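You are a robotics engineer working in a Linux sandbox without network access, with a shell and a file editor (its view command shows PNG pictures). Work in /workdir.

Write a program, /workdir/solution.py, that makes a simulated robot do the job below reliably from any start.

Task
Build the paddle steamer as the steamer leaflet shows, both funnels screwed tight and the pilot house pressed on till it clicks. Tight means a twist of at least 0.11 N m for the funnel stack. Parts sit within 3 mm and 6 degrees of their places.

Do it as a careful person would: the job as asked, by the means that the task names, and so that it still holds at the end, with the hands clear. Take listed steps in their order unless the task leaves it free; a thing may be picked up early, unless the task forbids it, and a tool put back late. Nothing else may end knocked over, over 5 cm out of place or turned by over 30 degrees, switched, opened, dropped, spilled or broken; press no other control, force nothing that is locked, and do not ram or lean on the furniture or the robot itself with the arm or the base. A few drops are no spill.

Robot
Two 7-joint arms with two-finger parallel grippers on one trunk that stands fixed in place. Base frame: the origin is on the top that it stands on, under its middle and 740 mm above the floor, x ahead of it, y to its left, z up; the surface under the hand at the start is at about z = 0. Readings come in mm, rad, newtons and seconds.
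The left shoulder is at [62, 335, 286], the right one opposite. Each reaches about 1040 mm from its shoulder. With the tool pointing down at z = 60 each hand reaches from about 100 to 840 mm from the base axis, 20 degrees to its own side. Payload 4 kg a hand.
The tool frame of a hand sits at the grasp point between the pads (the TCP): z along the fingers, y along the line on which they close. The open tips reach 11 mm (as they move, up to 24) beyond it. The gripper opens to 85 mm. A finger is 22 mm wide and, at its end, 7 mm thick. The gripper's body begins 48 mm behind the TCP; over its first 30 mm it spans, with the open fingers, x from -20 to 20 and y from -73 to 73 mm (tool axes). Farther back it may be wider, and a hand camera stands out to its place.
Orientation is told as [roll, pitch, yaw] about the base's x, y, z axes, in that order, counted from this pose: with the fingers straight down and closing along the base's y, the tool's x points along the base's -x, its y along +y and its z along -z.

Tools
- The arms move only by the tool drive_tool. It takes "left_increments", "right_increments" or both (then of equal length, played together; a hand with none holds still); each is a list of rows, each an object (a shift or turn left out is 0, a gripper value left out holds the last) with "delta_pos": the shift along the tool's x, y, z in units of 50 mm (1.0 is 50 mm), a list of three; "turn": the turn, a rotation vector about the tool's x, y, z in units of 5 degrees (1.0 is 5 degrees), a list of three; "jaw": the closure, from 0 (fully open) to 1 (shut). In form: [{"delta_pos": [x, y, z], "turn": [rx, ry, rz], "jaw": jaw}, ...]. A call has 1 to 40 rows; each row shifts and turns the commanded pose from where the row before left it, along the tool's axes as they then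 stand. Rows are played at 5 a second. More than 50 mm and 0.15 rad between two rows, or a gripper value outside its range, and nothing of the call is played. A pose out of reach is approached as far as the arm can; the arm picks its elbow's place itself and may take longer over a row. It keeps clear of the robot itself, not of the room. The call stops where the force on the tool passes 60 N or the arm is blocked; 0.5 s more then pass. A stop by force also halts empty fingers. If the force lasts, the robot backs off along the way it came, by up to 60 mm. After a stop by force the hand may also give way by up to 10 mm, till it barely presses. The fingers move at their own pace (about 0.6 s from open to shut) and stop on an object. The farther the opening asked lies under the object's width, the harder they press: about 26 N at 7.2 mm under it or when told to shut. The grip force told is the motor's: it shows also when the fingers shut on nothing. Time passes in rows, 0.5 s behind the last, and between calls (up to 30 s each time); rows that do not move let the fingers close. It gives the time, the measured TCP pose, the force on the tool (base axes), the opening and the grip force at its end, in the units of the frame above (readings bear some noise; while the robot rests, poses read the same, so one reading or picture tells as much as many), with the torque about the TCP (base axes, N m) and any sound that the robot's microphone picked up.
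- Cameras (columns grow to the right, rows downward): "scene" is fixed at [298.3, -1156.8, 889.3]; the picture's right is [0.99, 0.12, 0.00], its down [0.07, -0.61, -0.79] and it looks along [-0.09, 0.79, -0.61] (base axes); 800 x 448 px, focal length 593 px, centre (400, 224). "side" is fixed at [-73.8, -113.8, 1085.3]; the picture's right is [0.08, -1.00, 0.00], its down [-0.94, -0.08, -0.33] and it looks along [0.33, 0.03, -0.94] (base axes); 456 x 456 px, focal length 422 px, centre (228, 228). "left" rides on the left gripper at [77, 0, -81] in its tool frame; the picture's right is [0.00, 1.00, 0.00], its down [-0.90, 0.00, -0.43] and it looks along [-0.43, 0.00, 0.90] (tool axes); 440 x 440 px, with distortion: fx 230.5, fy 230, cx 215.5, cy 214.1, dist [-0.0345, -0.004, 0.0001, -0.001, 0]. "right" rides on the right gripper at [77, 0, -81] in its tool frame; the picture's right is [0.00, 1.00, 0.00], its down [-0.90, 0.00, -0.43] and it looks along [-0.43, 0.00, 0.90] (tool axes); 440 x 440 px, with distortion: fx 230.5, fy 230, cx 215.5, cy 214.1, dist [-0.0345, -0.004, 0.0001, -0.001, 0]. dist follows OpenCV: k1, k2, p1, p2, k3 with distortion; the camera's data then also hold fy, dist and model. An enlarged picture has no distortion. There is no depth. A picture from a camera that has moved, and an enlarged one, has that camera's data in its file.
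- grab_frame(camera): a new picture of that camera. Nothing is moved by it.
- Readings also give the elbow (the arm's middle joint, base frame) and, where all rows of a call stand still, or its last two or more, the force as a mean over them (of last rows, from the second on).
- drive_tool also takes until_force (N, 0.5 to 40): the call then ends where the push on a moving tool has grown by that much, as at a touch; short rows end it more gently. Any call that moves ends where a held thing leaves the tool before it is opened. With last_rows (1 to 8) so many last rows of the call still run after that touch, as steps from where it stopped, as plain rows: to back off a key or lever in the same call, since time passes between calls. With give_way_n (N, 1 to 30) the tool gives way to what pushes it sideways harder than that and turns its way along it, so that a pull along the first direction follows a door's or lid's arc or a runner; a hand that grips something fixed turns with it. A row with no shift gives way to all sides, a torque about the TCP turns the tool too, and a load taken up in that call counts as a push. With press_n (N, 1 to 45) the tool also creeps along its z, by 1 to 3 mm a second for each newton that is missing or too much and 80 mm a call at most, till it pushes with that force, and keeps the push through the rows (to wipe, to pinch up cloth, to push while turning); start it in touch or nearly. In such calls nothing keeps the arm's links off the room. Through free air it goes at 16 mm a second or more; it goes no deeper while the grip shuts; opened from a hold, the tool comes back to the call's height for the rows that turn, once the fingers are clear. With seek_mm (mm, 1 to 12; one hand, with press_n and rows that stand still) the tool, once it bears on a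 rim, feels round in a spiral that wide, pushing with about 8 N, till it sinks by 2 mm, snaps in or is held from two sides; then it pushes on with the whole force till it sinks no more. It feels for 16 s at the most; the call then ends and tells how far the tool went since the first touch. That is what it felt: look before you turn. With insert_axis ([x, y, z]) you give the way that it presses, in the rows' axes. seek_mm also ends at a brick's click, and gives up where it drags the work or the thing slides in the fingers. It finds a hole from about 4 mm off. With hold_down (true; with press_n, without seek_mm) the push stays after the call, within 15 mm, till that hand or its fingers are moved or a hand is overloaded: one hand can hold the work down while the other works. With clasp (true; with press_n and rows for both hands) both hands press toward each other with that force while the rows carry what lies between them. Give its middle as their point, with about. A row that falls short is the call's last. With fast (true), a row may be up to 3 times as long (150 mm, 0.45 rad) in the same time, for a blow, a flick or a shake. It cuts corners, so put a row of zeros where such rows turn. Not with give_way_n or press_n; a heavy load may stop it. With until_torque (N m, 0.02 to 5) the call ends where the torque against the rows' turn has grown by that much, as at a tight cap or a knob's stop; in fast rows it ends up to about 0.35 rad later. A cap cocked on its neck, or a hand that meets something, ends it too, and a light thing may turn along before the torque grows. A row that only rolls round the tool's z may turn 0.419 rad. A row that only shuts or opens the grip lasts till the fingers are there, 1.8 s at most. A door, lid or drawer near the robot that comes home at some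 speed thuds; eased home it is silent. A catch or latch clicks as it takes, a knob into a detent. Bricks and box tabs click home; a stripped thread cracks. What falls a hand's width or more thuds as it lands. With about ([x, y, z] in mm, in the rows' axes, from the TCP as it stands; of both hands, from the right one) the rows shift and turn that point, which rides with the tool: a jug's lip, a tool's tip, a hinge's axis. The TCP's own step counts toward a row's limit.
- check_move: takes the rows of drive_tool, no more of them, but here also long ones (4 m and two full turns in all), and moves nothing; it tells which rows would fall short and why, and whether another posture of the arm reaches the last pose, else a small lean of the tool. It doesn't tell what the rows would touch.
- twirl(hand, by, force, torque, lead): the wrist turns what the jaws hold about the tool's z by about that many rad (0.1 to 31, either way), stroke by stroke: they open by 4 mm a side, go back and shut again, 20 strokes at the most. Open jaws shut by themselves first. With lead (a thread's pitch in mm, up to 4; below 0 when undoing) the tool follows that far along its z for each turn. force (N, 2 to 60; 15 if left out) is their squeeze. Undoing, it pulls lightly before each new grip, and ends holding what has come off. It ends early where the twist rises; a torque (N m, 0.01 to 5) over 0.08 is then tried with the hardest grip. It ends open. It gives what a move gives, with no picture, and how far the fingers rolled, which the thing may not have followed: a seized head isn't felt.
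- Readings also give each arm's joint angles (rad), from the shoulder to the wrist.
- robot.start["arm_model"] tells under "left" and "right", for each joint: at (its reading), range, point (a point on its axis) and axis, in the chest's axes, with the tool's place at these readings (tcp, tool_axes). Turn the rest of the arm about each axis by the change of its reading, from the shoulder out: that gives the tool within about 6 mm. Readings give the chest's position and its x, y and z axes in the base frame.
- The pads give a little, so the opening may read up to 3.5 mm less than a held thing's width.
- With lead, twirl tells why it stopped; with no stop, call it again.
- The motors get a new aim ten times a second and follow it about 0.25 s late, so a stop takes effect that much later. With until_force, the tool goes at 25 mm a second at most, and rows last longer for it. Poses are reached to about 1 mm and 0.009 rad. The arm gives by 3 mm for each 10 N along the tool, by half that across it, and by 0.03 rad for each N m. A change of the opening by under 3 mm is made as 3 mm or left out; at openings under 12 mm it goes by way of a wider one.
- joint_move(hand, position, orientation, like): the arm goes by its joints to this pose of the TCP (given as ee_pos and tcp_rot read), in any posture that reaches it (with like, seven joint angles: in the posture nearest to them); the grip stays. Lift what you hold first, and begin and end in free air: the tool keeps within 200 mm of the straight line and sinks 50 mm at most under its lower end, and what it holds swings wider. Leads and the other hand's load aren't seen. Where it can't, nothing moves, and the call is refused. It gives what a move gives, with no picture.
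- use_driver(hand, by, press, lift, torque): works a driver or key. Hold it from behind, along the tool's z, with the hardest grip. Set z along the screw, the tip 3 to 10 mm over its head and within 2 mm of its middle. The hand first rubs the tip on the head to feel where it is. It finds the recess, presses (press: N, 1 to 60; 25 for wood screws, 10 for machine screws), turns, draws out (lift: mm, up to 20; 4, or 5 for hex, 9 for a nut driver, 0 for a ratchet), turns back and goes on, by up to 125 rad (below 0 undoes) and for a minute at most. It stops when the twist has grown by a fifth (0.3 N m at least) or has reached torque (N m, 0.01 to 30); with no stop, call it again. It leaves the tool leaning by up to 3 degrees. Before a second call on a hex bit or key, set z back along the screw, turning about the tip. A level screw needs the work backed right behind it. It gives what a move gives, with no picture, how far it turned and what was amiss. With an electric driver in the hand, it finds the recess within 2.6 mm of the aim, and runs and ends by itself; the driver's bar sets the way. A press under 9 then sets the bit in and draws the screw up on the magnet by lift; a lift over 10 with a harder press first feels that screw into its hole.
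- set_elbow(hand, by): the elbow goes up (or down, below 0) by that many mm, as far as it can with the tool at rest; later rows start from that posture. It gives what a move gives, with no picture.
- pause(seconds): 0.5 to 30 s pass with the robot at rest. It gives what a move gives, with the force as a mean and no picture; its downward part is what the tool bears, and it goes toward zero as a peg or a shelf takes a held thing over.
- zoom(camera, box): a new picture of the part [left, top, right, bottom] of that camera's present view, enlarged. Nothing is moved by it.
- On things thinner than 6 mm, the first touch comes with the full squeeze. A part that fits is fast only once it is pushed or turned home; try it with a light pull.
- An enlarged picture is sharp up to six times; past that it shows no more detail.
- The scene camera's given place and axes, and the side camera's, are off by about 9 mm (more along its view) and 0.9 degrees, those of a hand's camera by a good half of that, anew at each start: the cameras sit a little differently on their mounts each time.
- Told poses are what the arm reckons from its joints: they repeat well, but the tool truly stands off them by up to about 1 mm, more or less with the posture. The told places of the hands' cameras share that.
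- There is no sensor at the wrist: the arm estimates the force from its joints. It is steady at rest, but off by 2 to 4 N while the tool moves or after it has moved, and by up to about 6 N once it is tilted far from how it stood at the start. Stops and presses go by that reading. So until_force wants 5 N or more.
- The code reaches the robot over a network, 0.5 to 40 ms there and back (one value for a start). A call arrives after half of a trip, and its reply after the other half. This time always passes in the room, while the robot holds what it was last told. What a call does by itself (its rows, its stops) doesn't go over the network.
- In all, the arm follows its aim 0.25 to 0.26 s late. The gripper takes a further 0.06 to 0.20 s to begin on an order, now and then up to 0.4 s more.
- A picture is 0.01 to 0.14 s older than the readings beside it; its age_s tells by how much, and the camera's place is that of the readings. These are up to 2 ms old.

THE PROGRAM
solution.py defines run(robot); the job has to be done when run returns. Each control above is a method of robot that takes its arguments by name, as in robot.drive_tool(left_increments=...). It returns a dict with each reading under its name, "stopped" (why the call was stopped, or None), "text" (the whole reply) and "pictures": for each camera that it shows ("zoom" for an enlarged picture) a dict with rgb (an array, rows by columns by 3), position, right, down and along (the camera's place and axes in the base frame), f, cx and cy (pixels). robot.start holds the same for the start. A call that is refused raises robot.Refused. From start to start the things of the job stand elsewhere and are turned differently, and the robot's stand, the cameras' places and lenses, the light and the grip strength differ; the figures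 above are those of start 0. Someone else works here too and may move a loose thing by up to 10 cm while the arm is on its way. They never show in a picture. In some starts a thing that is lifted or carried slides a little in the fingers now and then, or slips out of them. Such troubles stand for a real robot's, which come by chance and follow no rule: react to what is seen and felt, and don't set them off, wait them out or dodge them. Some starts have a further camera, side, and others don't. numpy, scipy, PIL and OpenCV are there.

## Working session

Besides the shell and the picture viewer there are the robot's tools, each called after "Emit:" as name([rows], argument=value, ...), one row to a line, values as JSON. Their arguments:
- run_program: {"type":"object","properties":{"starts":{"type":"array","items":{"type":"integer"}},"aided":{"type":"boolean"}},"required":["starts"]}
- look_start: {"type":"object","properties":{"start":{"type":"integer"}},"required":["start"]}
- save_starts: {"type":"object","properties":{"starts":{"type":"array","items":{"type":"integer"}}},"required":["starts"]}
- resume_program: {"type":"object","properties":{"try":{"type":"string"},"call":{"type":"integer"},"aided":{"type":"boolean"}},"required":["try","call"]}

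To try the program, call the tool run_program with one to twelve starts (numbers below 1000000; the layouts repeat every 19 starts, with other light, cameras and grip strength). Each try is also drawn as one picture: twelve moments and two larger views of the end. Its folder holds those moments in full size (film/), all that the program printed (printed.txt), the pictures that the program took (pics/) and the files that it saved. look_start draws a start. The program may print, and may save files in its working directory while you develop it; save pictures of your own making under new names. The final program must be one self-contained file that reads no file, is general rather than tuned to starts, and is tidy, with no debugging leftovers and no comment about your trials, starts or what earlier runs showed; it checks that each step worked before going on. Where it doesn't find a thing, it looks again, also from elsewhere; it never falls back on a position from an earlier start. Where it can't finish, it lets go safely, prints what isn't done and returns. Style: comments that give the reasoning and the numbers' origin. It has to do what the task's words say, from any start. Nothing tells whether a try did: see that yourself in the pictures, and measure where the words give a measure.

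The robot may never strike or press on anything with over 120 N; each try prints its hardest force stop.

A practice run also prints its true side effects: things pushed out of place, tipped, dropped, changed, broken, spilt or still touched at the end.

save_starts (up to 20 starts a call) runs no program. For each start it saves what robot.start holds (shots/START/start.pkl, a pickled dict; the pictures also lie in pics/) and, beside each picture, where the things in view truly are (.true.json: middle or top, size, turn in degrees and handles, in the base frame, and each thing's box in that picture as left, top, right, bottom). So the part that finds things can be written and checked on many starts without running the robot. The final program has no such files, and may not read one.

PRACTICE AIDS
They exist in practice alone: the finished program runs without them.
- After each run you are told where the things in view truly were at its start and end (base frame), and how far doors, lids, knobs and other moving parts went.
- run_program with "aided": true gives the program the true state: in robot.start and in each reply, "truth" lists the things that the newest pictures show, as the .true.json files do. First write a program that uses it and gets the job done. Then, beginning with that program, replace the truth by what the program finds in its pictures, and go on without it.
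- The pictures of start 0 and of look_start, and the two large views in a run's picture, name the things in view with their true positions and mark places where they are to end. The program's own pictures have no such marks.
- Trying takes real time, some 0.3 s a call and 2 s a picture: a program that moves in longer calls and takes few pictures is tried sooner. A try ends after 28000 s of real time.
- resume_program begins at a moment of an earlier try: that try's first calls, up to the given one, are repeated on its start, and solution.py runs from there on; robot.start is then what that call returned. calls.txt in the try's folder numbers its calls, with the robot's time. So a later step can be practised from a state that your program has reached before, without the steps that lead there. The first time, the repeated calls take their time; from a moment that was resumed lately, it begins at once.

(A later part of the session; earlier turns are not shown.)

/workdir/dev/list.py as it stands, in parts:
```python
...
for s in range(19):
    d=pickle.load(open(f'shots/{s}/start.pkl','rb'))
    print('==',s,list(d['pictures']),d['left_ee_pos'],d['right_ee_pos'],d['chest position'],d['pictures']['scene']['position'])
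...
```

Emit:
run_program(starts=[0])

```text
start 0: the program ran to its end; ended at 9 s after 21 calls; force stops 0; side effects: none; picture: runs/003_start0/film.png
truly, at the start (base frame, mm): steamer hull middle [313.0, -46.0, 54.0], turned -171.0 degrees; saloon block middle [179.0, 346.0, 24.0], turned -79.0 degrees; promenade deck middle [300.0, 271.0, 21.0], turned -93.0 degrees; berth block middle [211.0, -451.0, 22.0], turned -110.0 degrees; steamer roof middle [313.0, -361.0, 26.0], turned -95.0 degrees; paddle wheel middle [419.0, 279.0, 33.0], turned 34.0 degrees; toy barrel middle [330.0, 400.0, 24.0], turned -171.0 degrees; toy barrel middle [201.0, 228.0, 24.0], turned -26.0 degrees; toy flagstaff middle [328.0, -252.0, 44.0], turned -172.0 degrees; funnel stack middle [274.0, -229.0, 20.0], turned 165.0 degrees; funnel stack middle [436.0, -267.0, 21.0], turned 160.0 degrees; pilot house middle [346.0, -515.0, 14.0], turned -161.0 degrees; tower leaflet middle [604.0, -275.0, 133.0], turned -90.0 degrees; steamer leaflet middle [604.0, 185.0, 133.0], turned -90.0 degrees; fittings board middle [319.0, -357.0, 9.0], turned -95.0 degrees; long notched log middle [477.0, -751.0, 145.0], turned -90.0 degrees
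truly, at the end (base frame, mm): steamer hull middle [313.0, -46.0, 54.0], turned -171.0 degrees; saloon block middle [179.0, 346.0, 24.0], turned -79.0 degrees; promenade deck middle [300.0, 271.0, 21.0], turned -93.0 degrees; berth block middle [211.0, -451.0, 22.0], turned -110.0 degrees; steamer roof middle [313.0, -361.0, 26.0], turned -95.0 degrees; paddle wheel middle [419.0, 279.0, 33.0], turned 34.0 degrees; toy barrel middle [330.0, 400.0, 24.0], turned -171.0 degrees; toy barrel middle [201.0, 228.0, 24.0], turned -26.0 degrees; toy flagstaff middle [328.0, -252.0, 44.0], turned -172.0 degrees; funnel stack middle [274.0, -229.0, 20.0], turned 165.0 degrees; funnel stack middle [436.0, -267.0, 21.0], turned 160.0 degrees; pilot house middle [346.0, -515.0, 14.0], turned -161.0 degrees; tower leaflet middle [604.0, -275.0, 133.0], turned -90.0 degrees; fittings board middle [319.0, -357.0, 9.0], turned -95.0 degrees; steamer leaflet middle [604.0, 185.0, 133.0], turned -90.0 degrees; deck board middle [305.0, 274.0, 9.0], turned -93.0 degrees
drive_tool -> [] None t 2.2 real 1.4
   at [440.1, 185.1, 300.0] [-0.002, -0.499, -0.002] [0.145, -0.017, -0.396, 2.03, 0.368, 0.724, 2.374]
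drive_tool -> [] None t 2.9 real 0.5
   at [430.6, 184.6, 309.8] [-0.002, -0.623, 0.007] [0.159, -0.093, -0.443, 2.128, 0.524, 0.639, 2.173]
grab_frame -> ['left'] None t None real 1.7
drive_tool -> [] None t 4.6 real 1.3
   at [449.5, 185.5, 290.0] [0.005, -0.449, -0.005] [0.145, 0.038, -0.38, 1.988, 0.347, 0.752, 2.414]
grab_frame -> ['left'] None t None real 0.6
zoom -> ['zoom'] None t None real 0.4
zoom -> ['zoom'] None t None real 0.4
zoom -> ['zoom'] None t None real 0.4
zoom -> ['zoom'] None t None real 0.4
zoom -> ['zoom'] None t None real 0.4
zoom -> ['zoom'] None t None real 0.3
zoom -> ['zoom'] None t None real 0.5
zoom -> ['zoom'] None t None real 0.4
zoom -> ['zoom'] None t None real 0.4
zoom -> ['zoom'] None t None real 0.5
drive_tool -> [] None t 6.2 real 0.9
   at [449.7, 59.8, 299.7] [-0.004, -0.449, -0.002] [0.414, 0.227, -0.483, 1.758, 0.552, 0.949, 1.998]
grab_frame -> ['left'] None t None real 0.8
zoom -> ['zoom'] None t None real 0.4
drive_tool -> [] None t 8.7 real 1.5
   at [449.1, 309.9, 301.4] [0.005, -0.45, 0.004] [0.051, -0.077, -0.028, 2.058, 0.061, 0.712, 3.019]
grab_frame -> ['left'] None t None real 0.5
zoom -> ['zoom'] None t None real 0.5
```

```bash
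cd /workdir; python3 -c "
from PIL import Image
import glob
f=sorted(glob.glob('runs/003_start0/pics/*zoom.png'))
im=Image.new('RGB',(1760,1320))
for k,x in enumerate(f): im.paste(Image.open(x).rotate(180).point(lambda v:255*(v/255)**0.7),((k%4)*440,(k//4)*440))
im.save('v/a.png')
"
```

```text
(no output)
```

View /workdir/v/a.png

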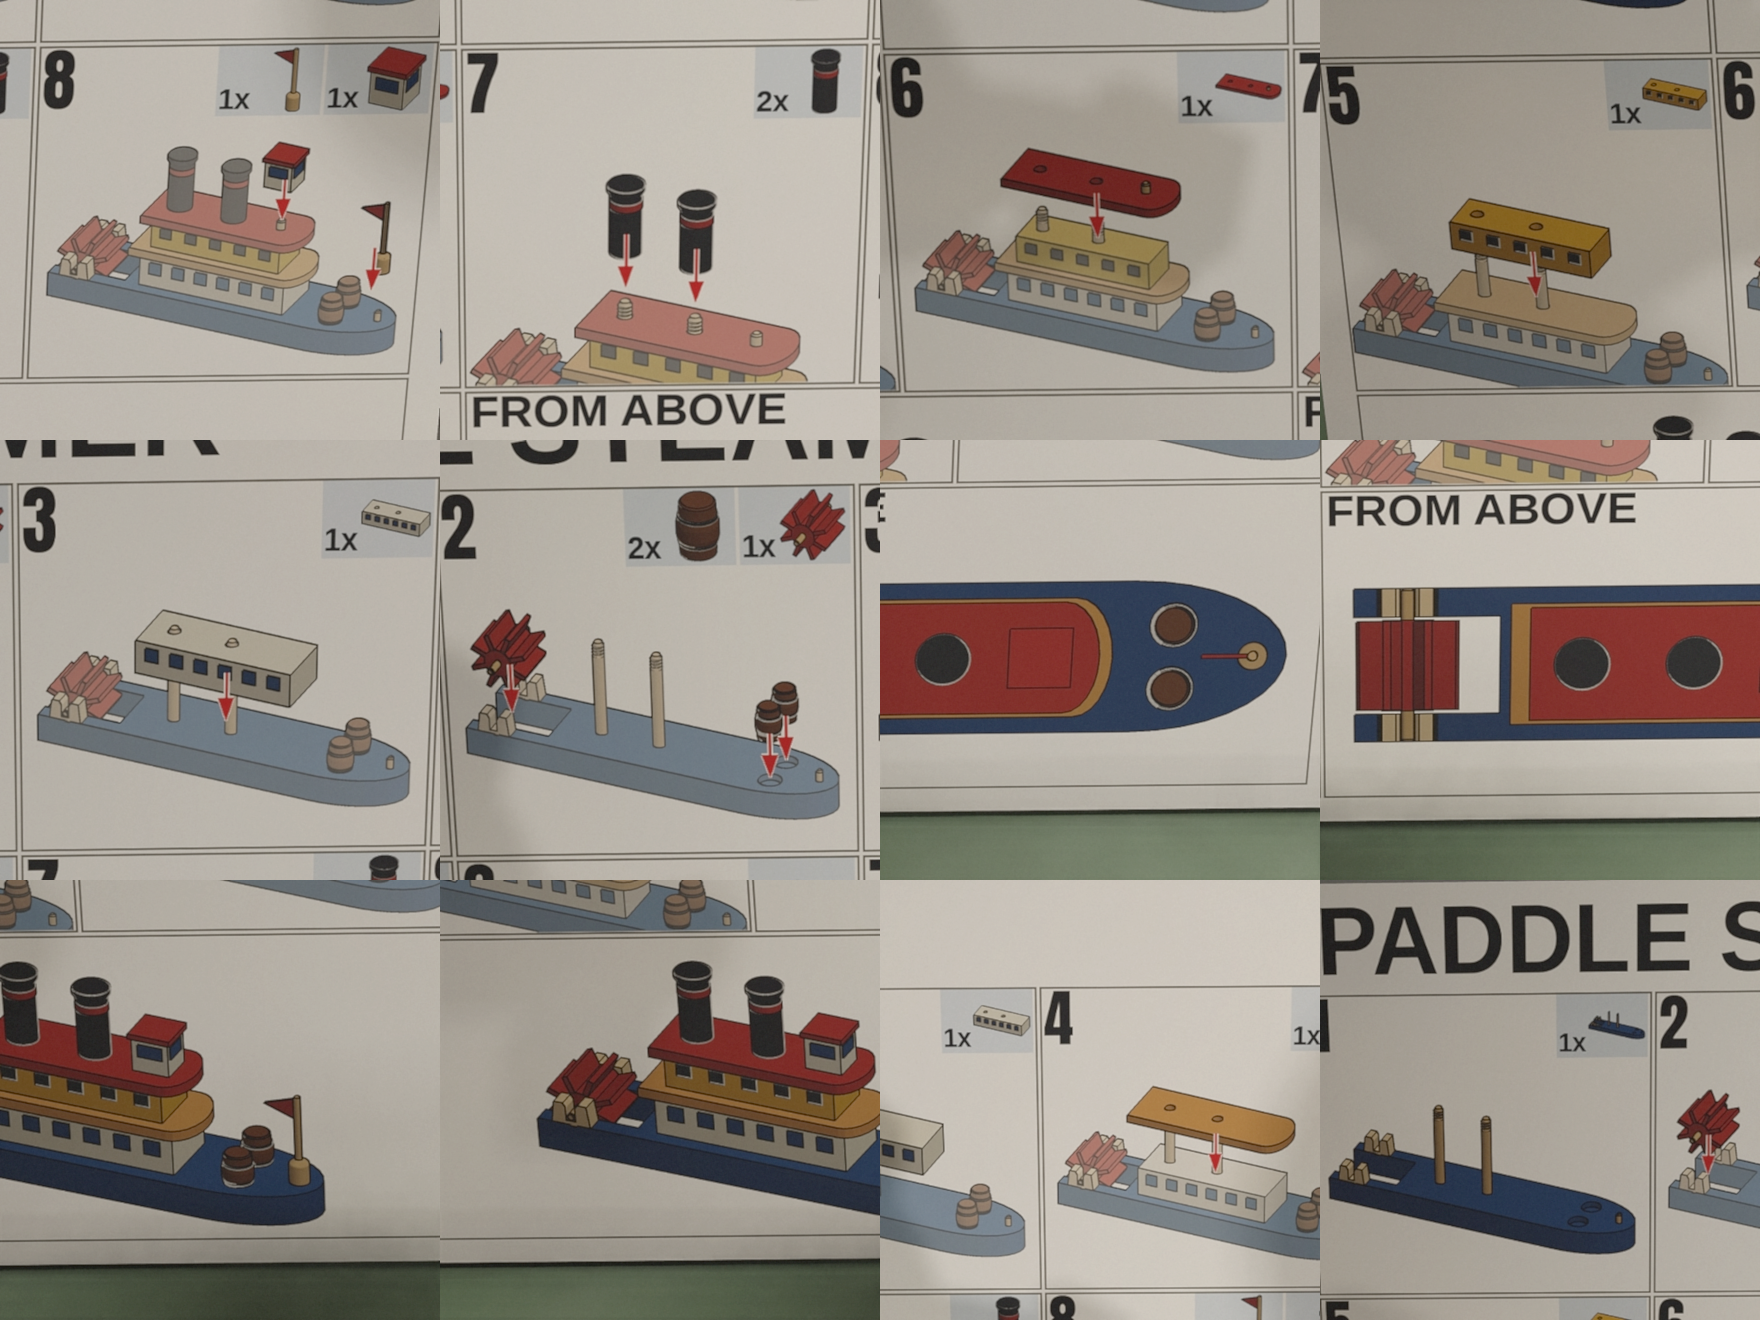

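```bash
cd /workdir; cat > dev/base1.py <<'E'
import numpy as np, pickle, time
from scipy.spatial.transform import Rotation as Rot
R0=np.diag([-1.,1,-1])
def rpy2R(r): return Rot.from_euler('xyz',r).as_matrix()@R0
def R2rpy(R): return Rot.from_matrix(R@R0.T).as_euler('xyz')
def ori(yaw,pitch=0,roll=0): return rpy2R(np.radians([roll,pitch,yaw]))
def proj(c,P):
    d=np.array(P,float)-c['position']; z=d@c['along']
    return np.array([c['cx']+c['f']*(d@c['right'])/z,c['cy']+c['f']*(d@c['down'])/z])
class Bot:
    def __init__(s,robot):
        s.r=robot; s.last=dict(robot.start); s.n=0; s.ang={'left':np.zeros(3),'right':np.zeros(3)}; s.shots=[]
        s.cam=dict(robot.start['pictures'])
    def call(s,name,**k):
        t=time.time()
        o=getattr(s.r,name)(**k)
        for a,b in o.items():
            if a!='pictures': s.last[a]=b
        s.n+=1
        if o.get('stopped'): print(s.n,name,'STOP',o.get('stopped'))
        return o
    def pose(s,h): return np.array(s.last[h+'_ee_pos'],float),rpy2R(s.last[h+'_tcp_rot'])
    def go(s,h,p,yaw,pitch=0,roll=0,jaw=None,**k):
        p=np.array(p,float);p0,Rc=s.pose(h); a0=s.ang[h]; a1=np.array([yaw,pitch,roll],float)
        n=int(max(1,np.ceil(np.linalg.norm(p-p0)/45),np.ceil(np.abs(a1-a0).sum()/7.5)))
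        out=[]
        for i in range(n):
            Rn=ori(*(a0+(a1-a0)*(i+1)/n))
            row={'delta_pos':list(map(float,Rc.T@(p-p0)/n/50)),'turn':list(map(float,np.degrees(Rot.from_matrix(Rc.T@Rn).as_rotvec())/5))}
            if jaw is not None: row['jaw']=jaw
            out.append(row); Rc=Rn
        for i in range(0,n,40): o=s.call('drive_tool',**{h+'_increments':out[i:i+40]},**k)
        s.ang[h]=a1
        p2,R2=s.pose(h)
        e=np.linalg.norm(p2-p); ea=np.degrees(Rot.from_matrix(R2.T@Rc).magnitude())
        if e>3 or ea>2: print(s.n,'short',h,p,a1,e,ea,s.last[h+'_joint angles'],o['text'][-300:])
        return o
    def shoot(s,h,P,rad,tag):
        s.call('pause',seconds=0.5)
        c=s.call('grab_frame',camera=h)['pictures'][h]
        u=proj(c,P); z=(np.array(P)-c['position'])@c['along']; r=max(37,min(220,rad*c['f']/z))
        u=np.clip(u,r,440-r)
        z=s.call('zoom',camera=h,box=[float(u[0]-r),float(u[1]-r),float(u[0]+r),float(u[1]+r)])['pictures']['zoom']
        s.shots.append(dict(tag=tag,hand=h,pose=s.pose(h),q=s.last[h+'_joint angles'],gap=s.last[h+'_finger_gap'],full=c,zoom=z,n=s.n))
E
cat dev/base1.py > solution.py; cat >> solution.py <<'E'
def run(robot):
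    b=Bot(robot)
    T=robot.start['truth']
    for h,sg in (('left',1),('right',-1)):
        p,_=b.pose(h); b.go(h,[350,sg*330,300],0)
    for h,sg in (('left',1),('right',-1)):
        for t in T:
            if 'leaflet' in t['name'] or 'log' in t['name'] or 'board' in t['name']: continue
            c=np.array(t['centre'])
            hull='hull' in t['name']
            if not hull and c[1]*sg<0: continue
            rad=np.linalg.norm(t['size'])/2*1.15
            H=150 if hull else 100
            for yaw,pitch in ((20,0),(110,0),(200,0),(290,0),(180,25),(90,25),(90,-25)):
                if c[0]>380 and yaw in(180,200): H2=H+90
                else: H2=H
                R=ori(sg*yaw,pitch)
                p=c-R[:,2]*H2
                p[2]=max(p[2],140 if hull else 115)
                if pitch==25: 
                    cam=c+[0,0,H2+100]; p=cam-R@[77,0,-81]
                if p[0]>470: continue
                b.go(h,p,sg*yaw,pitch)
                b.shoot(h,c,rad,t['name'])
                if hull:
                    Rh=Rot.from_euler('z',t['yaw'],degrees=True).as_matrix()
                    for x in (-120,-30,115): b.shoot(h,c*[1,1,0]+Rh@[x,0,40 if x!=-30 else 70],60,'hull%d'%x)
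            p,_=b.pose(h); b.go(h,[p[0],p[1],220],sg*90)
        b.go(h,[350,sg*430,300],sg*90)
    pickle.dump(b.shots,open('shots.pkl','wb'))
E
```

```text
(no output)
```

Emit:
run_program(starts=[0], aided=true)

```text
start 0: the program crashed; ended at 64 s after 103 calls; force stops 0; side effects: none; picture: runs/004_start0/film.png
truly, at the start (base frame, mm): steamer hull middle [313.0, -46.0, 54.0], turned -171.0 degrees; saloon block middle [179.0, 346.0, 24.0], turned -79.0 degrees; promenade deck middle [300.0, 271.0, 21.0], turned -93.0 degrees; berth block middle [211.0, -451.0, 22.0], turned -110.0 degrees; steamer roof middle [313.0, -361.0, 26.0], turned -95.0 degrees; paddle wheel middle [419.0, 279.0, 33.0], turned 34.0 degrees; toy barrel middle [330.0, 400.0, 24.0], turned -171.0 degrees; toy barrel middle [201.0, 228.0, 24.0], turned -26.0 degrees; toy flagstaff middle [328.0, -252.0, 44.0], turned -172.0 degrees; funnel stack middle [274.0, -229.0, 20.0], turned 165.0 degrees; funnel stack middle [436.0, -267.0, 21.0], turned 160.0 degrees; pilot house middle [346.0, -515.0, 14.0], turned -161.0 degrees; tower leaflet middle [604.0, -275.0, 133.0], turned -90.0 degrees; steamer leaflet middle [604.0, 185.0, 133.0], turned -90.0 degrees; fittings board middle [319.0, -357.0, 9.0], turned -95.0 degrees; long notched log middle [477.0, -751.0, 145.0], turned -90.0 degrees
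truly, at the end (base frame, mm): steamer hull middle [313.0, -46.0, 54.0], turned -171.0 degrees; saloon block middle [179.0, 346.0, 24.0], turned -79.0 degrees; promenade deck middle [300.0, 271.0, 21.0], turned -93.0 degrees; berth block middle [211.0, -451.0, 22.0], turned -110.0 degrees; steamer roof middle [313.0, -361.0, 26.0], turned -95.0 degrees; paddle wheel middle [419.0, 279.0, 33.0], turned 34.0 degrees; toy barrel middle [330.0, 400.0, 24.0], turned -171.0 degrees; toy barrel middle [201.0, 228.0, 24.0], turned -26.0 degrees; toy flagstaff middle [328.0, -252.0, 44.0], turned -172.0 degrees; funnel stack middle [274.0, -229.0, 20.0], turned 165.0 degrees; funnel stack middle [436.0, -267.0, 21.0], turned 160.0 degrees; pilot house middle [346.0, -515.0, 14.0], turned -161.0 degrees; deck board middle [305.0, 274.0, 9.0], turned -93.0 degrees; fittings board middle [319.0, -357.0, 9.0], turned -95.0 degrees; tower leaflet middle [604.0, -275.0, 133.0], turned -90.0 degrees; steamer leaflet middle [604.0, 185.0, 133.0], turned -90.0 degrees
95 short left [179. 346. 124.] [20.  0.  0.] 94.94150830906362 13.989565897734439 [-0.983, 0.375, -1.74, 2.529, 0.541, 0.768, 1.365] [1.466, 0.403, 1.958, 1.932, -0.377, 1.384, -2.546]
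right_elbow: [92.0, -161.9, 671.0]
left joints allow a turn about the tool's z of: [2.269, -5.061]
the left upper arm leant on something, up to 14 N
chest position: [-0.1, -0.0, 285.9]
chest axes: [[1.0, 0.0, 0.0], [0.0, 1.0, 0.0], [0.0, 0.0, 1.0]]
99 short left [179. 346. 124.] [110.   0.   0.] 93.11729162728048 79.2917440740629 [-1.056, 0.326, -1.747, 2.529, 0.482, 0.742, 1.532]  85.1
right_finger_force: 0.1
right_joint angles: [1.466, 0.403, 1.958, 1.932, -0.379, 1.384, -2.546]
right_elbow: [92.0, -161.9, 671.0]
left joints allow a turn about the tool's z of: [2.443, -5.236]
chest position: [-0.1, -0.0, 285.9]
chest axes: [[1.0, 0.0, 0.0], [0.0, 1.0, 0.0], [0.0, 0.0, 1.0]]
Traceback (most recent call last):
  File "solution.py", line 67, in run
    b.go(h,p,sg*yaw,pitch)
    ~~~~^^^^^^^^^^^^^^^^^^
  File "solution.py", line 32, in go
    for i in range(0,n,40): o=s.call('drive_tool',**{h+'_increments':out[i:i+40]},**k)
                              ~~~~~~^^^^^^^^^^^^^^^^^^^^^^^^^^^^^^^^^^^^^^^^^^^^^^^^^^
  File "solution.py", line 16, in call
    o=getattr(s.r,name)(**k)
Refused: row 1 steps farther than a row can; nothing moved
```

```bash
cd /workdir; cat > dev/ortho.py <<'E'
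import numpy as np,pickle,cv2,sys
def ortho(c,z=0,x0=-300,x1=900,y0=-900,y1=1000,s=2.5):
    X,Y=np.meshgrid(np.arange(x1,x0,-s),np.arange(y1,y0,-s),indexing='ij')
    d=np.stack([X,Y,0*X+z],-1)-c['position']; w=d@c['along']
    u=c['cx']+c['f']*(d@c['right'])/w; v=c['cy']+c['f']*(d@c['down'])/w
    im=cv2.remap(c['rgb'],u.astype('f4'),v.astype('f4'),cv2.INTER_LINEAR); im[w<0]=0
    im=(255*(im/255.)**0.7).astype('u1').copy()
    for x in range(x0,x1,100):
        cv2.line(im,(0,int((x1-x)/s)),(im.shape[1],int((x1-x)/s)),(255,255,0) if x==0 else (120,120,200),1); cv2.putText(im,str(x),(0,int((x1-x)/s)),0,0.35,(255,255,0))
    for y in range(y0,y1,100):
        cv2.line(im,(int((y1-y)/s),0),(int((y1-y)/s),im.shape[0]),(255,255,0) if y==0 else (120,120,200),1); cv2.putText(im,str(y),(int((y1-y)/s),10),0,0.35,(255,255,0))
    return im
if __name__=='__main__':
    ims=[]
    for s,c in [(0,'side'),(0,'scene'),(1,'scene'),(15,'scene'),(7,'scene'),(11,'scene')]:
        ims.append(ortho(pickle.load(open(f'shots/{s}/start.pkl','rb'))['pictures'][c]))
    cv2.imwrite('v/a.png',np.vstack([np.hstack(ims[i:i+2]) for i in (0,2,4)])[...,::-1])
E
python3 dev/ortho.py; python3 -c "
import json,pickle
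for s in range(19):
    t={}
    for c in ('scene','side','left','right'):
        for x in json.load(open(f'shots/{s}/pics/000_{c}.true.json'))['things']: t[x['name']]=x
    d=pickle.load(open(f'shots/{s}/start.pkl','rb'))
    print(s,[(k[:6],t[k]['centre'][:2],t[k]['yaw']) for k in t if 'leaf' in k or 'log' in k], d['pictures']['side']['position'],d['pictures']['side']['f'], d['pictures']['left']['f'],d['pictures']['left']['cx'], d['pictures']['left']['rgb'].shape)
print(set(t))
"
```

```text
0 [('tower ', [604.0, -275.0], -90.0), ('steame', [604.0, 185.0], -90.0), ('long n', [477.0, -751.0], -90.0)] [ -73.8 -113.8 1085.3] 422.2 230.5 215.5 (440, 440, 3)
1 [('tower ', [604.0, -175.0], -90.0), ('steame', [600.0, 309.0], -91.0), ('long n', [477.0, -650.0], -90.0)] [ 394.5 -742.7 1242.5] 576.5 230.5 215.5 (440, 440, 3)
2 [('steame', [584.0, 386.0], -90.0), ('tower ', [604.0, -75.0], -90.0)] [ 455.7 -935.5 1491.8] 626.4 230.5 215.5 (440, 440, 3)
3 [('steame', [595.0, 199.0], -92.0), ('tower ', [604.0, -275.0], -90.0), ('long n', [407.0, -750.0], -91.0)] [-127.2  -56.5 1070. ] 405.5 230.5 215.5 (440, 440, 3)
4 [('steame', [596.0, 329.0], -91.0), ('tower ', [604.0, -125.0], -90.0)] [  256.8 -1021.9   882.6] 626.4 230.5 215.5 (440, 440, 3)
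5 [('tower ', [604.0, -175.0], -90.0), ('steame', [604.0, 285.0], -90.0)] [ 463.9 -639.1  735. ] 524.2 230.5 215.5 (440, 440, 3)
6 [('steame', [604.0, 285.0], -90.0), ('tower ', [604.0, -175.0], -90.0)] [  189.9 -1097.3   899.5] 626.4 230.5 215.5 (440, 440, 3)
7 [('steame', [545.0, 357.0], -88.0), ('tower ', [554.0, -125.0], -90.0)] [-403.3 -692.7 1060.8] 622.9 230.5 215.5 (440, 440, 3)
8 [('tower ', [604.0, -225.0], -90.0), ('steame', [590.0, 280.0], -92.0), ('long n', [407.0, -700.0], -91.0)] [-1060.8 -1364.3  1308.7] 626.4 230.5 215.5 (440, 440, 3)
9 [('steame', [604.0, 385.0], -90.0), ('tower ', [604.0, -75.0], -90.0)] [-223.1  555.   923. ] 375.3 230.5 215.5 (440, 440, 3)
10 [('tower ', [604.0, -175.0], -90.0), ('steame', [604.0, 285.0], -90.0)] [-1061.7 -1419.2  1252.4] 626.4 230.5 215.5 (440, 440, 3)
11 [('tower ', [604.0, -275.0], -90.0), ('long n', [407.0, -750.0], -91.0)] [  318.3 -1167.4   828.3] 626.4 230.5 215.5 (440, 440, 3)
12 [('long n', [372.0, -749.0], -90.0)] [-281.6 -694.8 1230.1] 609.3 230.5 215.5 (440, 440, 3)
13 [('steame', [604.0, 335.0], -90.0), ('tower ', [604.0, -125.0], -90.0)] [ -705.8 -1517.6  1400.5] 626.4 230.5 215.5 (440, 440, 3)
14 [('tower ', [604.0, -275.0], -90.0), ('steame', [586.0, 168.0], -89.0), ('long n', [477.0, -751.0], -90.0)] [ -576.2 -1313.6  1179.2] 626.4 230.5 215.5 (440, 440, 3)
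15 [('tower ', [604.0, -75.0], -90.0)] [ 566.6 -479.3  922.2] 387.8 230.5 215.5 (440, 440, 3)
16 [('steame', [604.0, 385.0], -90.0), ('tower ', [604.0, -75.0], -90.0)] [-406.3 -538.7  477.6] 530.5 230.5 215.5 (440, 440, 3)
17 [('tower ', [604.0, -275.0], -90.0), ('steame', [592.0, 203.0], -88.0)] [  369.5 -1088.3   912.3] 626.4 230.5 215.5 (440, 440, 3)
18 [('tower ', [604.0, -75.0], -90.0), ('steame', [604.0, 385.0], -90.0)] [-203.6 -341.7  921. ] 457.3 230.5 215.5 (440, 440, 3)
{'paddle wheel', 'tower leaflet', 'berth block', 'steamer leaflet', 'saloon block', 'promenade deck', 'toy flagstaff', 'toy barrel', 'pilot house', 'steamer hull', 'fittings board', 'deck board', 'funnel stack', 'steamer roof'}
```

View /workdir/v/a.png

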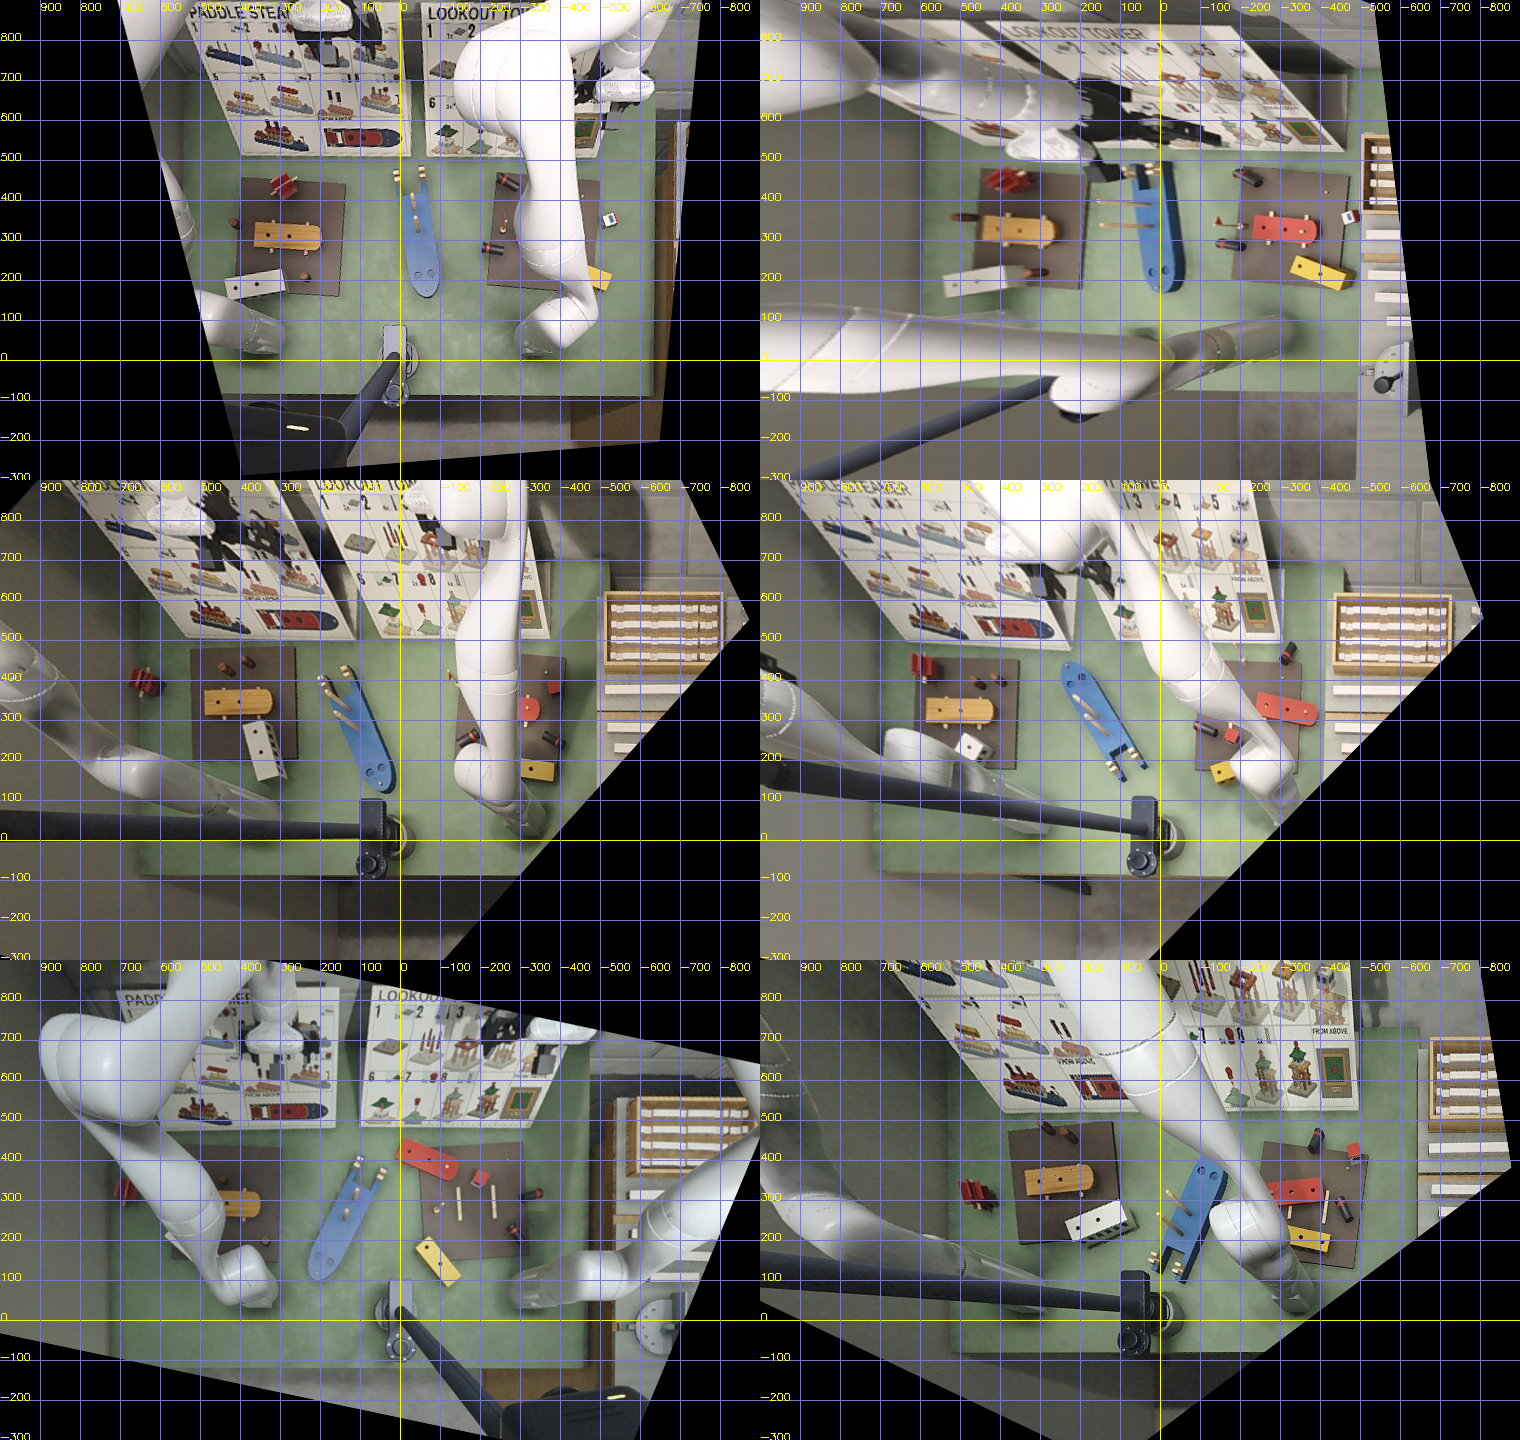

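View /workdir/runs/004_start0/film.png

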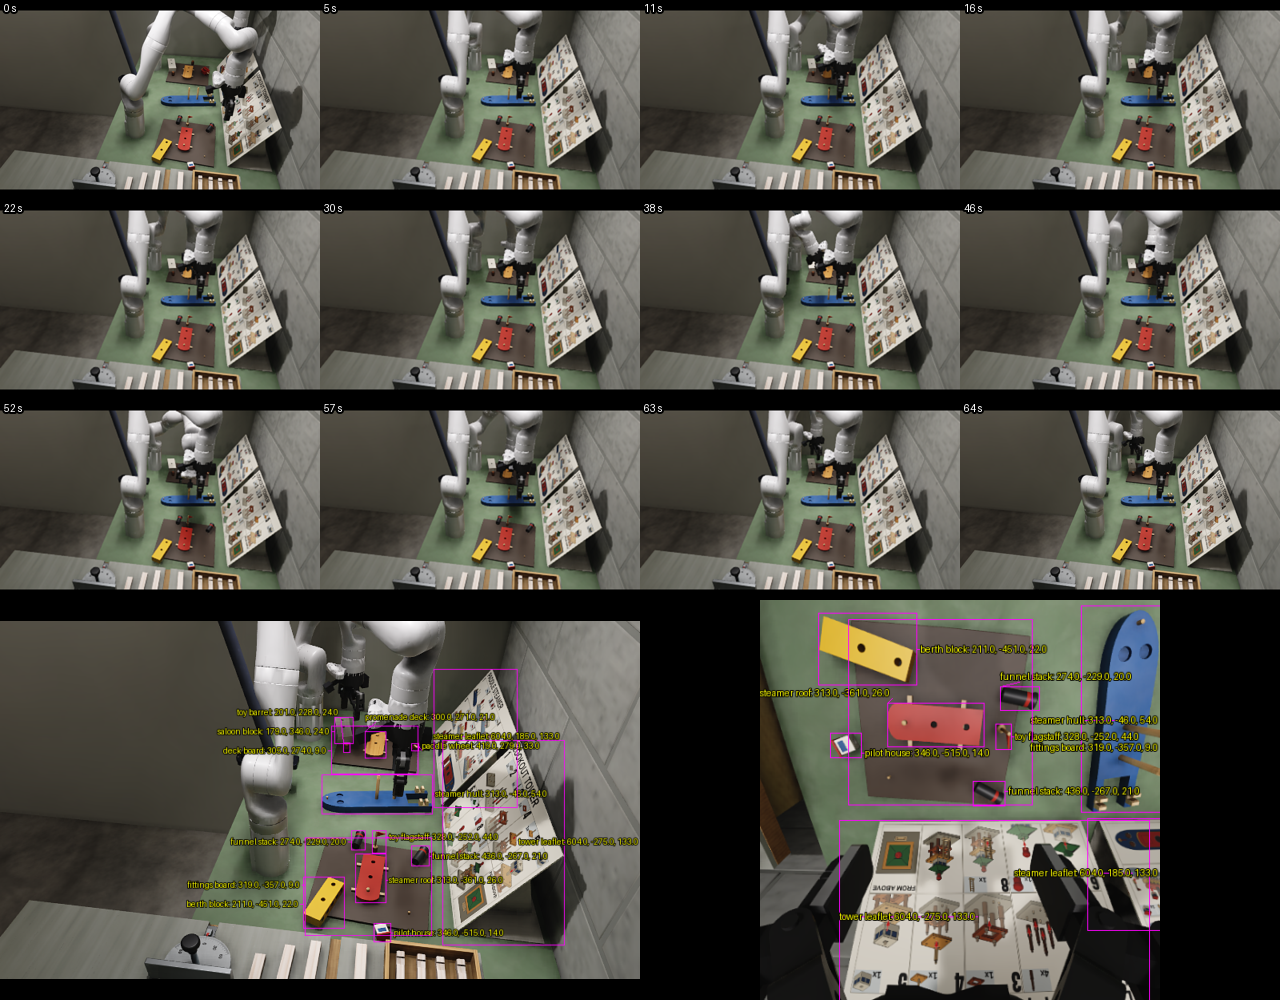

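```bash
cd /workdir; cat > dev/kin0.py <<'E'
import numpy as np,pickle
from scipy.spatial.transform import Rotation as Rot
np.set_printoptions(precision=3,suppress=True)
for s in (0,5,15):
  d=pickle.load(open(f'shots/{s}/start.pkl','rb'))
  for h in ('left','right'):
    m=d['arm_model'][h]; q=np.array(m['at']); P=np.array(m['point']); A=np.array(m['axis']); t=np.array(m['tcp']); T=np.array(m['tool_axes']).T
    for i in range(6,-1,-1):
        R=Rot.from_rotvec(-q[i]*A[i]/np.linalg.norm(A[i])).as_matrix()
        P[i+1:]=(P[i+1:]-P[i])@R.T+P[i]; A[i+1:]=A[i+1:]@R.T; t=R@(t-P[i])+P[i]; T=R@T
    if s==0: print(h);print(np.c_[P,A]);
    print(t,T.ravel())
E
python3 dev/kin0.py
```

```text
left
[[  60.     330.    -128.3      0.       0.      -1.   ]
 [  59.974  335.316    0.       0.       1.       0.   ]
 [  60.021  341.723  210.421    0.       0.       1.   ]
 [  59.946  335.332  420.805   -0.       1.       0.   ]
 [  59.946  328.952  629.249    0.      -0.       1.   ]
 [  60.013  328.8    735.199   -0.       1.       0.   ]
 [  59.984  328.628  902.599   -0.      -0.       1.   ]]
[  59.926  328.65  1044.699] [-1.  0. -0. -0. -1. -0. -0. -0.  1.]
right
[[  60.    -330.    -128.3      0.       0.       1.   ]
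 [  59.976 -335.391    0.       0.       1.       0.   ]
 [  59.953 -341.707  210.438   -0.       0.      -1.   ]
 [  60.04  -335.329  420.822    0.       1.       0.   ]
 [  60.093 -328.984  629.249    0.       0.      -1.   ]
 [  60.079 -328.884  735.153    0.       1.       0.   ]
 [  60.126 -328.689  902.554   -0.       0.      -1.   ]]
[  60.127 -328.74  1044.654] [-1. -0.  0.  0. -1. -0.  0. -0.  1.]
[  60.054  328.57  1044.675] [-1. -0.  0.  0. -1. -0.  0. -0.  1.]
[  60.08  -328.647 1044.648] [-1. -0.  0.  0. -1.  0.  0.  0.  1.]
[  60.089  328.692 1044.729] [-1.  0.  0. -0. -1.  0.  0.  0.  1.]
[  60.121 -328.729 1044.702] [-1.  0.  0. -0. -1. -0.  0. -0.  1.]
```

```bash
cd /workdir; cat > dev/kin.py <<'E'
import numpy as np
from scipy.spatial.transform import Rotation as Rot
def rot(axis,a):
    a=np.asarray(a,float); k=np.asarray(axis,float); k=k/np.linalg.norm(k)
    K=np.array([[0,-k[2],k[1]],[k[2],0,-k[0]],[-k[1],k[0],0]])
    return np.eye(3)+np.sin(a)[...,None,None]*K+(1-np.cos(a))[...,None,None]*(K@K)
def unit(v): return v/np.linalg.norm(v,axis=-1,keepdims=True)
def wrap(a): return (a+np.pi)%(2*np.pi)-np.pi
class Arm:
    def __init__(s,start,h):
        m=start['arm_model'][h]; q=np.array(m['at']); P=np.array(m['point']); A=unit(np.array(m['axis'])); t=np.array(m['tcp']); T=np.array(m['tool_axes']).T
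        for i in range(6,-1,-1):
            R=rot(A[i],-q[i]); P[i+1:]=(P[i+1:]-P[i])@R.T+P[i]; A[i+1:]=A[i+1:]@R.T; t=R@(t-P[i])+P[i]; T=R@T
        c=np.array(start['chest position'])
        s.P=np.vstack([P,t])+c; s.A=np.round(A); s.T=np.round(T); s.range=np.array(m['range']); s.sign=s.A.sum(1)
    def fk(s,q):
        q=np.asarray(q,float); R=np.broadcast_to(np.eye(3),q.shape[:-1]+(3,3)); p=np.broadcast_to(s.P[0],q.shape[:-1]+(3,)); ps=[p]; ax=[]
        for i in range(7):
            R=R@rot(s.A[i],q[...,i]); ax.append(R@s.A[i]); p=p+R@(s.P[i+1]-s.P[i]); ps.append(p)
        return np.stack(ps,-2),np.stack(ax,-2),R@s.T
    def ik(s,p,R,psi,near):
        S=np.array([*s.P[0,:2],s.P[1,2]]); a=s.P[3,2]-s.P[1,2]; b=s.P[5,2]-s.P[3,2]
        W=p-R[...,2]*(s.P[7,2]-s.P[5,2]); d=np.linalg.norm(W-S,axis=-1); u=(W-S)/d[...,None]
        ca=np.clip((a*a+d*d-b*b)/(2*a*d),-1,1)[...,None]; side=unit(np.cross([0,0,1.],u)); up=np.cross(u,side)
        e=np.cos(psi)[...,None]*up+np.sin(psi)[...,None]*side
        z=u*ca+e*np.sqrt(1-ca*ca); y=np.cross(e,u); R3=np.stack([np.cross(y,z),y,z],-1)
        q4=np.arccos(np.clip((d*d-a*a-b*b)/(2*a*b),-1,1))+0*psi
        def zyz(M,sg,ref):
            t=np.stack([np.arctan2(M[...,1,2],M[...,0,2]),np.arccos(np.clip(M[...,2,2],-1,1)),np.arctan2(M[...,2,1],-M[...,2,0])],-1)
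            A=t*sg; B=wrap(t*[1,-1,1]+[np.pi,0,np.pi])*sg
            return np.where((np.abs(A-ref)[...,:2].sum(-1)<np.abs(B-ref)[...,:2].sum(-1))[...,None],A,B)
        M=np.swapaxes(R3@rot([0,1,0],q4),-1,-2)@R@s.T.T
        return np.concatenate([zyz(R3,s.sign[:3],near[:3]),q4[...,None],zyz(M,s.sign[4:],near[4:])],-1)
    def polish(s,q,p,R,n=4):
        for _ in range(n):
            ps,ax,Rc=s.fk(q); J=np.concatenate([np.cross(ax,ps[...,7:,:]-ps[...,:7,:])/300,ax],-1)
            e=np.concatenate([(p-ps[...,7,:])/300,0.5*np.cross(Rc,R,axis=-2).sum(-1)],-1)
            q=q+(J@np.linalg.solve(np.swapaxes(J,-1,-2)@J+1e-4*np.eye(6),e[...,None]))[...,0]
        return q
E
cat dev/base1.py dev/kin.py > solution.py; cat >> solution.py <<'E'
def jm(b,A,h,p,R,psi=0):
    t=time.time(); q0=np.array(b.last[h+'_joint angles']); p=np.array(p,float)
    q=A[h].polish(A[h].ik(p,R,np.array(psi),np.array([0,.3,0,1.5,0,1,0])),p,R)
    t0=b.last['t']
    try:
        o=b.call('joint_move',hand=h,position=list(map(float,p)),orientation=list(map(float,R2rpy(R))),like=list(map(float,q)))
    except Exception as e:
        print('REF',h,p,q.round(2),e); return
    q1=np.array(b.last[h+'_joint angles']); p1,R1=b.pose(h)
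    print(h,p,'dq',np.abs(q-q0).max().round(2),'q',q.round(2),'err',(q1-q).round(2),'perr',(p1-p).round(1),np.degrees(Rot.from_matrix(R1.T@R).magnitude()).round(2),'fk',(A[h].fk(q1)[0][7]-p1).round(1),'sim %.1f real %.1f'%(b.last['t']-t0,time.time()-t),o['text'].split('\n')[0][:150] if not o['text'].startswith('t:') else '')
def run(robot):
    b=Bot(robot); A={h:Arm(robot.start,h) for h in ('left','right')}
    jm(b,A,'right',[350,-330,300],ori(0))
    jm(b,A,'left',[350,330,300],ori(90))
    jm(b,A,'right',[350,-100,230],ori(0))
    Rl=np.array([[0,0,1.],[1,0,0],[0,-1,0]]).T*[1,-1,1]
    print(np.linalg.det(Rl))
    jm(b,A,'left',[350,200,300],ori(90,45),0.0)
    jm(b,A,'left',[350,150,250],ori(90,60),0.0)
    for yaw in (0,-90,-180,-270):
        jm(b,A,'right',[350,-100,170],ori(yaw))
        for jaw in (0,0.5,1):
            b.call('drive_tool',right_increments=[{'jaw':jaw}])
            b.shoot('left',[350,-100,270],170,'hand%d_%.1f'%(yaw,jaw)); b.shots[-1]['other']=b.pose('right'); b.shots[-1]['ogap']=b.last['right_finger_gap']
            b.shoot('left',[350,-100,190],70,'tips%d_%.1f'%(yaw,jaw)); b.shots[-1]['other']=b.pose('right'); b.shots[-1]['ogap']=b.last['right_finger_gap']
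            if yaw==0: print(jaw,b.last['right_finger_gap'])
    t=time.time();o=b.call('check_move',right_increments=[{'delta_pos':[0,0,1]},{'delta_pos':[3,0,0],'turn':[0,9,0]}]);print(o['text'],time.time()-t,list(o))
    pickle.dump(b.shots,open('shots.pkl','wb'))
E
```

```text
(no output)
```

Emit:
run_program(starts=[18])

```text
start 18: the program ran to its end; ended at 96 s after 94 calls; force stops 0; side effects: none; picture: runs/005_start18/film.png
truly, at the start (base frame, mm): steamer hull middle [275.0, 140.0, 54.0], turned -29.0 degrees; saloon block middle [216.0, 595.0, 24.0], turned 157.0 degrees; promenade deck middle [326.0, 493.0, 21.0], turned -97.0 degrees; berth block middle [210.0, -285.0, 22.0], turned 64.0 degrees; steamer roof middle [323.0, -279.0, 23.0], turned -68.0 degrees; paddle wheel middle [439.0, 539.0, 33.0], turned -12.0 degrees; toy barrel middle [220.0, 361.0, 11.0], turned 173.0 degrees; toy barrel middle [491.0, 379.0, 11.0], turned -87.0 degrees; toy flagstaff middle [287.0, -97.0, 44.0], turned 23.0 degrees; funnel stack middle [266.0, -153.0, 21.0], turned -136.0 degrees; funnel stack middle [222.0, -92.0, 21.0], turned 34.0 degrees; pilot house middle [360.0, -90.0, 24.0], turned -26.0 degrees; tower leaflet middle [604.0, -75.0, 133.0], turned -90.0 degrees; steamer leaflet middle [604.0, 385.0, 133.0], turned -90.0 degrees; fittings board middle [327.0, -201.0, 9.0], turned -93.0 degrees; deck board middle [331.0, 495.0, 9.0], turned -97.0 degrees
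truly, at the end (base frame, mm): steamer hull middle [275.0, 140.0, 54.0], turned -29.0 degrees; saloon block middle [216.0, 595.0, 24.0], turned 157.0 degrees; promenade deck middle [326.0, 493.0, 21.0], turned -97.0 degrees; berth block middle [210.0, -285.0, 22.0], turned 64.0 degrees; steamer roof middle [323.0, -279.0, 23.0], turned -68.0 degrees; paddle wheel middle [439.0, 539.0, 33.0], turned -12.0 degrees; toy barrel middle [220.0, 361.0, 11.0], turned 173.0 degrees; toy barrel middle [491.0, 379.0, 11.0], turned -87.0 degrees; toy flagstaff middle [287.0, -97.0, 44.0], turned 23.0 degrees; funnel stack middle [266.0, -153.0, 21.0], turned -136.0 degrees; funnel stack middle [222.0, -92.0, 21.0], turned 34.0 degrees; pilot house middle [360.0, -90.0, 24.0], turned -26.0 degrees; fittings board middle [327.0, -201.0, 9.0], turned -93.0 degrees; tower leaflet middle [604.0, -75.0, 133.0], turned -90.0 degrees; steamer leaflet middle [604.0, 385.0, 133.0], turned -90.0 degrees; deck board middle [331.0, 495.0, 9.0], turned -97.0 degrees
right [ 350. -330.  300.] dq 5.55 q [-0.   -0.02  0.    1.91  0.    1.26 -3.14] err [-1.96 -0.63 -1.16 -0.02 -0.59  0.3   0.9 ] perr [-0.4  0.1  0. ] 0.33 fk [-0.1 -0.1 -0.4] sim 14.1 real 8.3 
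left [350. 330. 300.] dq 1.07 q [-0.   -0.02  0.    1.91  0.    1.26  1.57] err [-0.12  0.   -0.12 -0.    0.   -0.   -0.  ] perr [-0.2  0.2 -0.2] 0.38 fk [ 0.6  0.6 -0.1] sim 3.8 real 2.4 
right [ 350. -100.  230.] dq 4.71 q [ 0.67  0.23  0.    1.86 -0.    1.05  2.48] err [-0.04  0.   -0.05 -0.    0.01 -0.   -0.01] perr [0.4 0.2 0.2] 0.31 fk [0.1 0.5 0.1] sim 14.2 real 8.2 
1.0
left [350. 200. 300.] dq 0.77 q [-0.3   0.12  0.    2.08 -0.77  1.32  2.22] err [-0.    0.   -0.   -0.    0.   -0.   -0.01] perr [ 0.2 -0.6  0.1] 0.27 fk [-0.3  0.7 -0.5] sim 3.0 real 1.6 
left [350. 150. 250.] dq 0.42 q [-0.3   0.36  0.    2.27 -1.06  1.25  2.63] err [-0.01 -0.   -0.02 -0.    0.01 -0.01 -0.01] perr [-0.4 -0.5  0.2] 0.23 fk [-0.1  0.1 -0.2] sim 1.9 real 1.1 
right [ 350. -100.  170.] dq 0.19 q [ 0.67  0.32  0.    1.96 -0.    0.86  2.48] err [-0.05  0.   -0.05 -0.    0.02 -0.   -0.02] perr [ 0.4 -0.2 -0.3] 0.38 fk [0.2 0.3 0. ] sim 1.3 real 0.8 
0 85.2
0.5 42.4
1 0.0
right [ 350. -100.  170.] dq 1.56 q [ 0.67  0.32  0.    1.96 -0.    0.86  0.9 ] err [ 0.01  0.    0.03 -0.   -0.02  0.    0.02] perr [ 0.4 -0.6 -0.3] 0.3 fk [0.4 0.3 0.1] sim 5.3 real 3.3 
right [ 350. -100.  170.] dq 1.59 q [ 0.67  0.32  0.    1.96 -0.    0.86 -0.67] err [ 0.01  0.    0.01  0.   -0.   -0.    0.01] perr [-0.2  0.1 -0.2] 0.15 fk [ 0.2 -0.5 -0.5] sim 5.3 real 3.6 
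right [ 350. -100.  170.] dq 1.58 q [ 0.67  0.32  0.    1.96 -0.    0.86 -2.24] err [ 0.01 -0.    0.02  0.   -0.   -0.01 -0.  ] perr [ 0.   0.1 -0.4] 0.32 fk [ 0.3  0.4 -0. ] sim 5.3 real 3.1 
every row is in reach 0.08255815505981445 ['stopped', 'text', 'every row is in reach', 'pictures']
```

```bash
cd /workdir; cat > dev/handview.py <<'E'
import numpy as np,pickle,cv2
S=pickle.load(open('runs/005_start18/shots.pkl','rb'))
def plane(s,ax,off,u0,u1,z0,z1,k):
    c=s['zoom'];p,R=s['other']
    Z,U=np.meshgrid(np.arange(z0,z1,1/k),np.arange(u0,u1,1/k),indexing='ij')
    P=p+U[...,None]*R[:,ax]+Z[...,None]*R[:,2]+off*R[:,1-ax]
    d=P-c['position'];w=d@c['along']
    im=cv2.remap(c['rgb'],(c['cx']+c['f']*(d@c['right'])/w).astype('f4'),(c['cy']+c['f']*(d@c['down'])/w).astype('f4'),1)
    im=(255*(im/255.)**0.5).astype('u1').copy()
    for z in range(z0,z1,20): cv2.line(im,(0,int((z-z0)*k)),(9999,int((z-z0)*k)),(90,90,255)); cv2.putText(im,str(z),(0,int((z-z0)*k)),0,.4,(255,255,0))
    for z in range(u0,u1,20): cv2.line(im,(int((z-u0)*k),0),(int((z-u0)*k),9999),(90,90,255)); cv2.putText(im,str(z),(int((z-u0)*k),10),0,.35,(255,255,0))
    return im
D={s['tag']:s for s in S}
for t in ('hand0_0.0','hand-90_0.0'):
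    p,R=D[t]['other']; print(R.T@(D[t]['zoom']['position']-p))
ims=[plane(D['hand0_0.0'],0,0,-80,140,-260,40,2),plane(D['hand-180_1.0'],0,0,-80,140,-260,40,2),plane(D['hand-90_0.0'],1,0,-100,120,-260,40,2),plane(D['hand-270_0.0'],1,0,-100,120,-260,40,2)]
ims2=[plane(D['tips-90_%.1f'%j],1,0,-80,80,-80,40,3.66) for j in (0,.5,1)]
b=np.hstack(ims2);a=np.hstack(ims);b=np.pad(b,((0,0),(0,a.shape[1]-b.shape[1]),(0,0)))
cv2.imwrite('v/a.png',np.vstack([a,b])[...,::-1])
E
python3 dev/handview.py
```

```text
[   1.89078958  283.54728702 -187.2639072 ]
[ 2.82661947e+02  1.39425823e-01 -1.87354915e+02]
```

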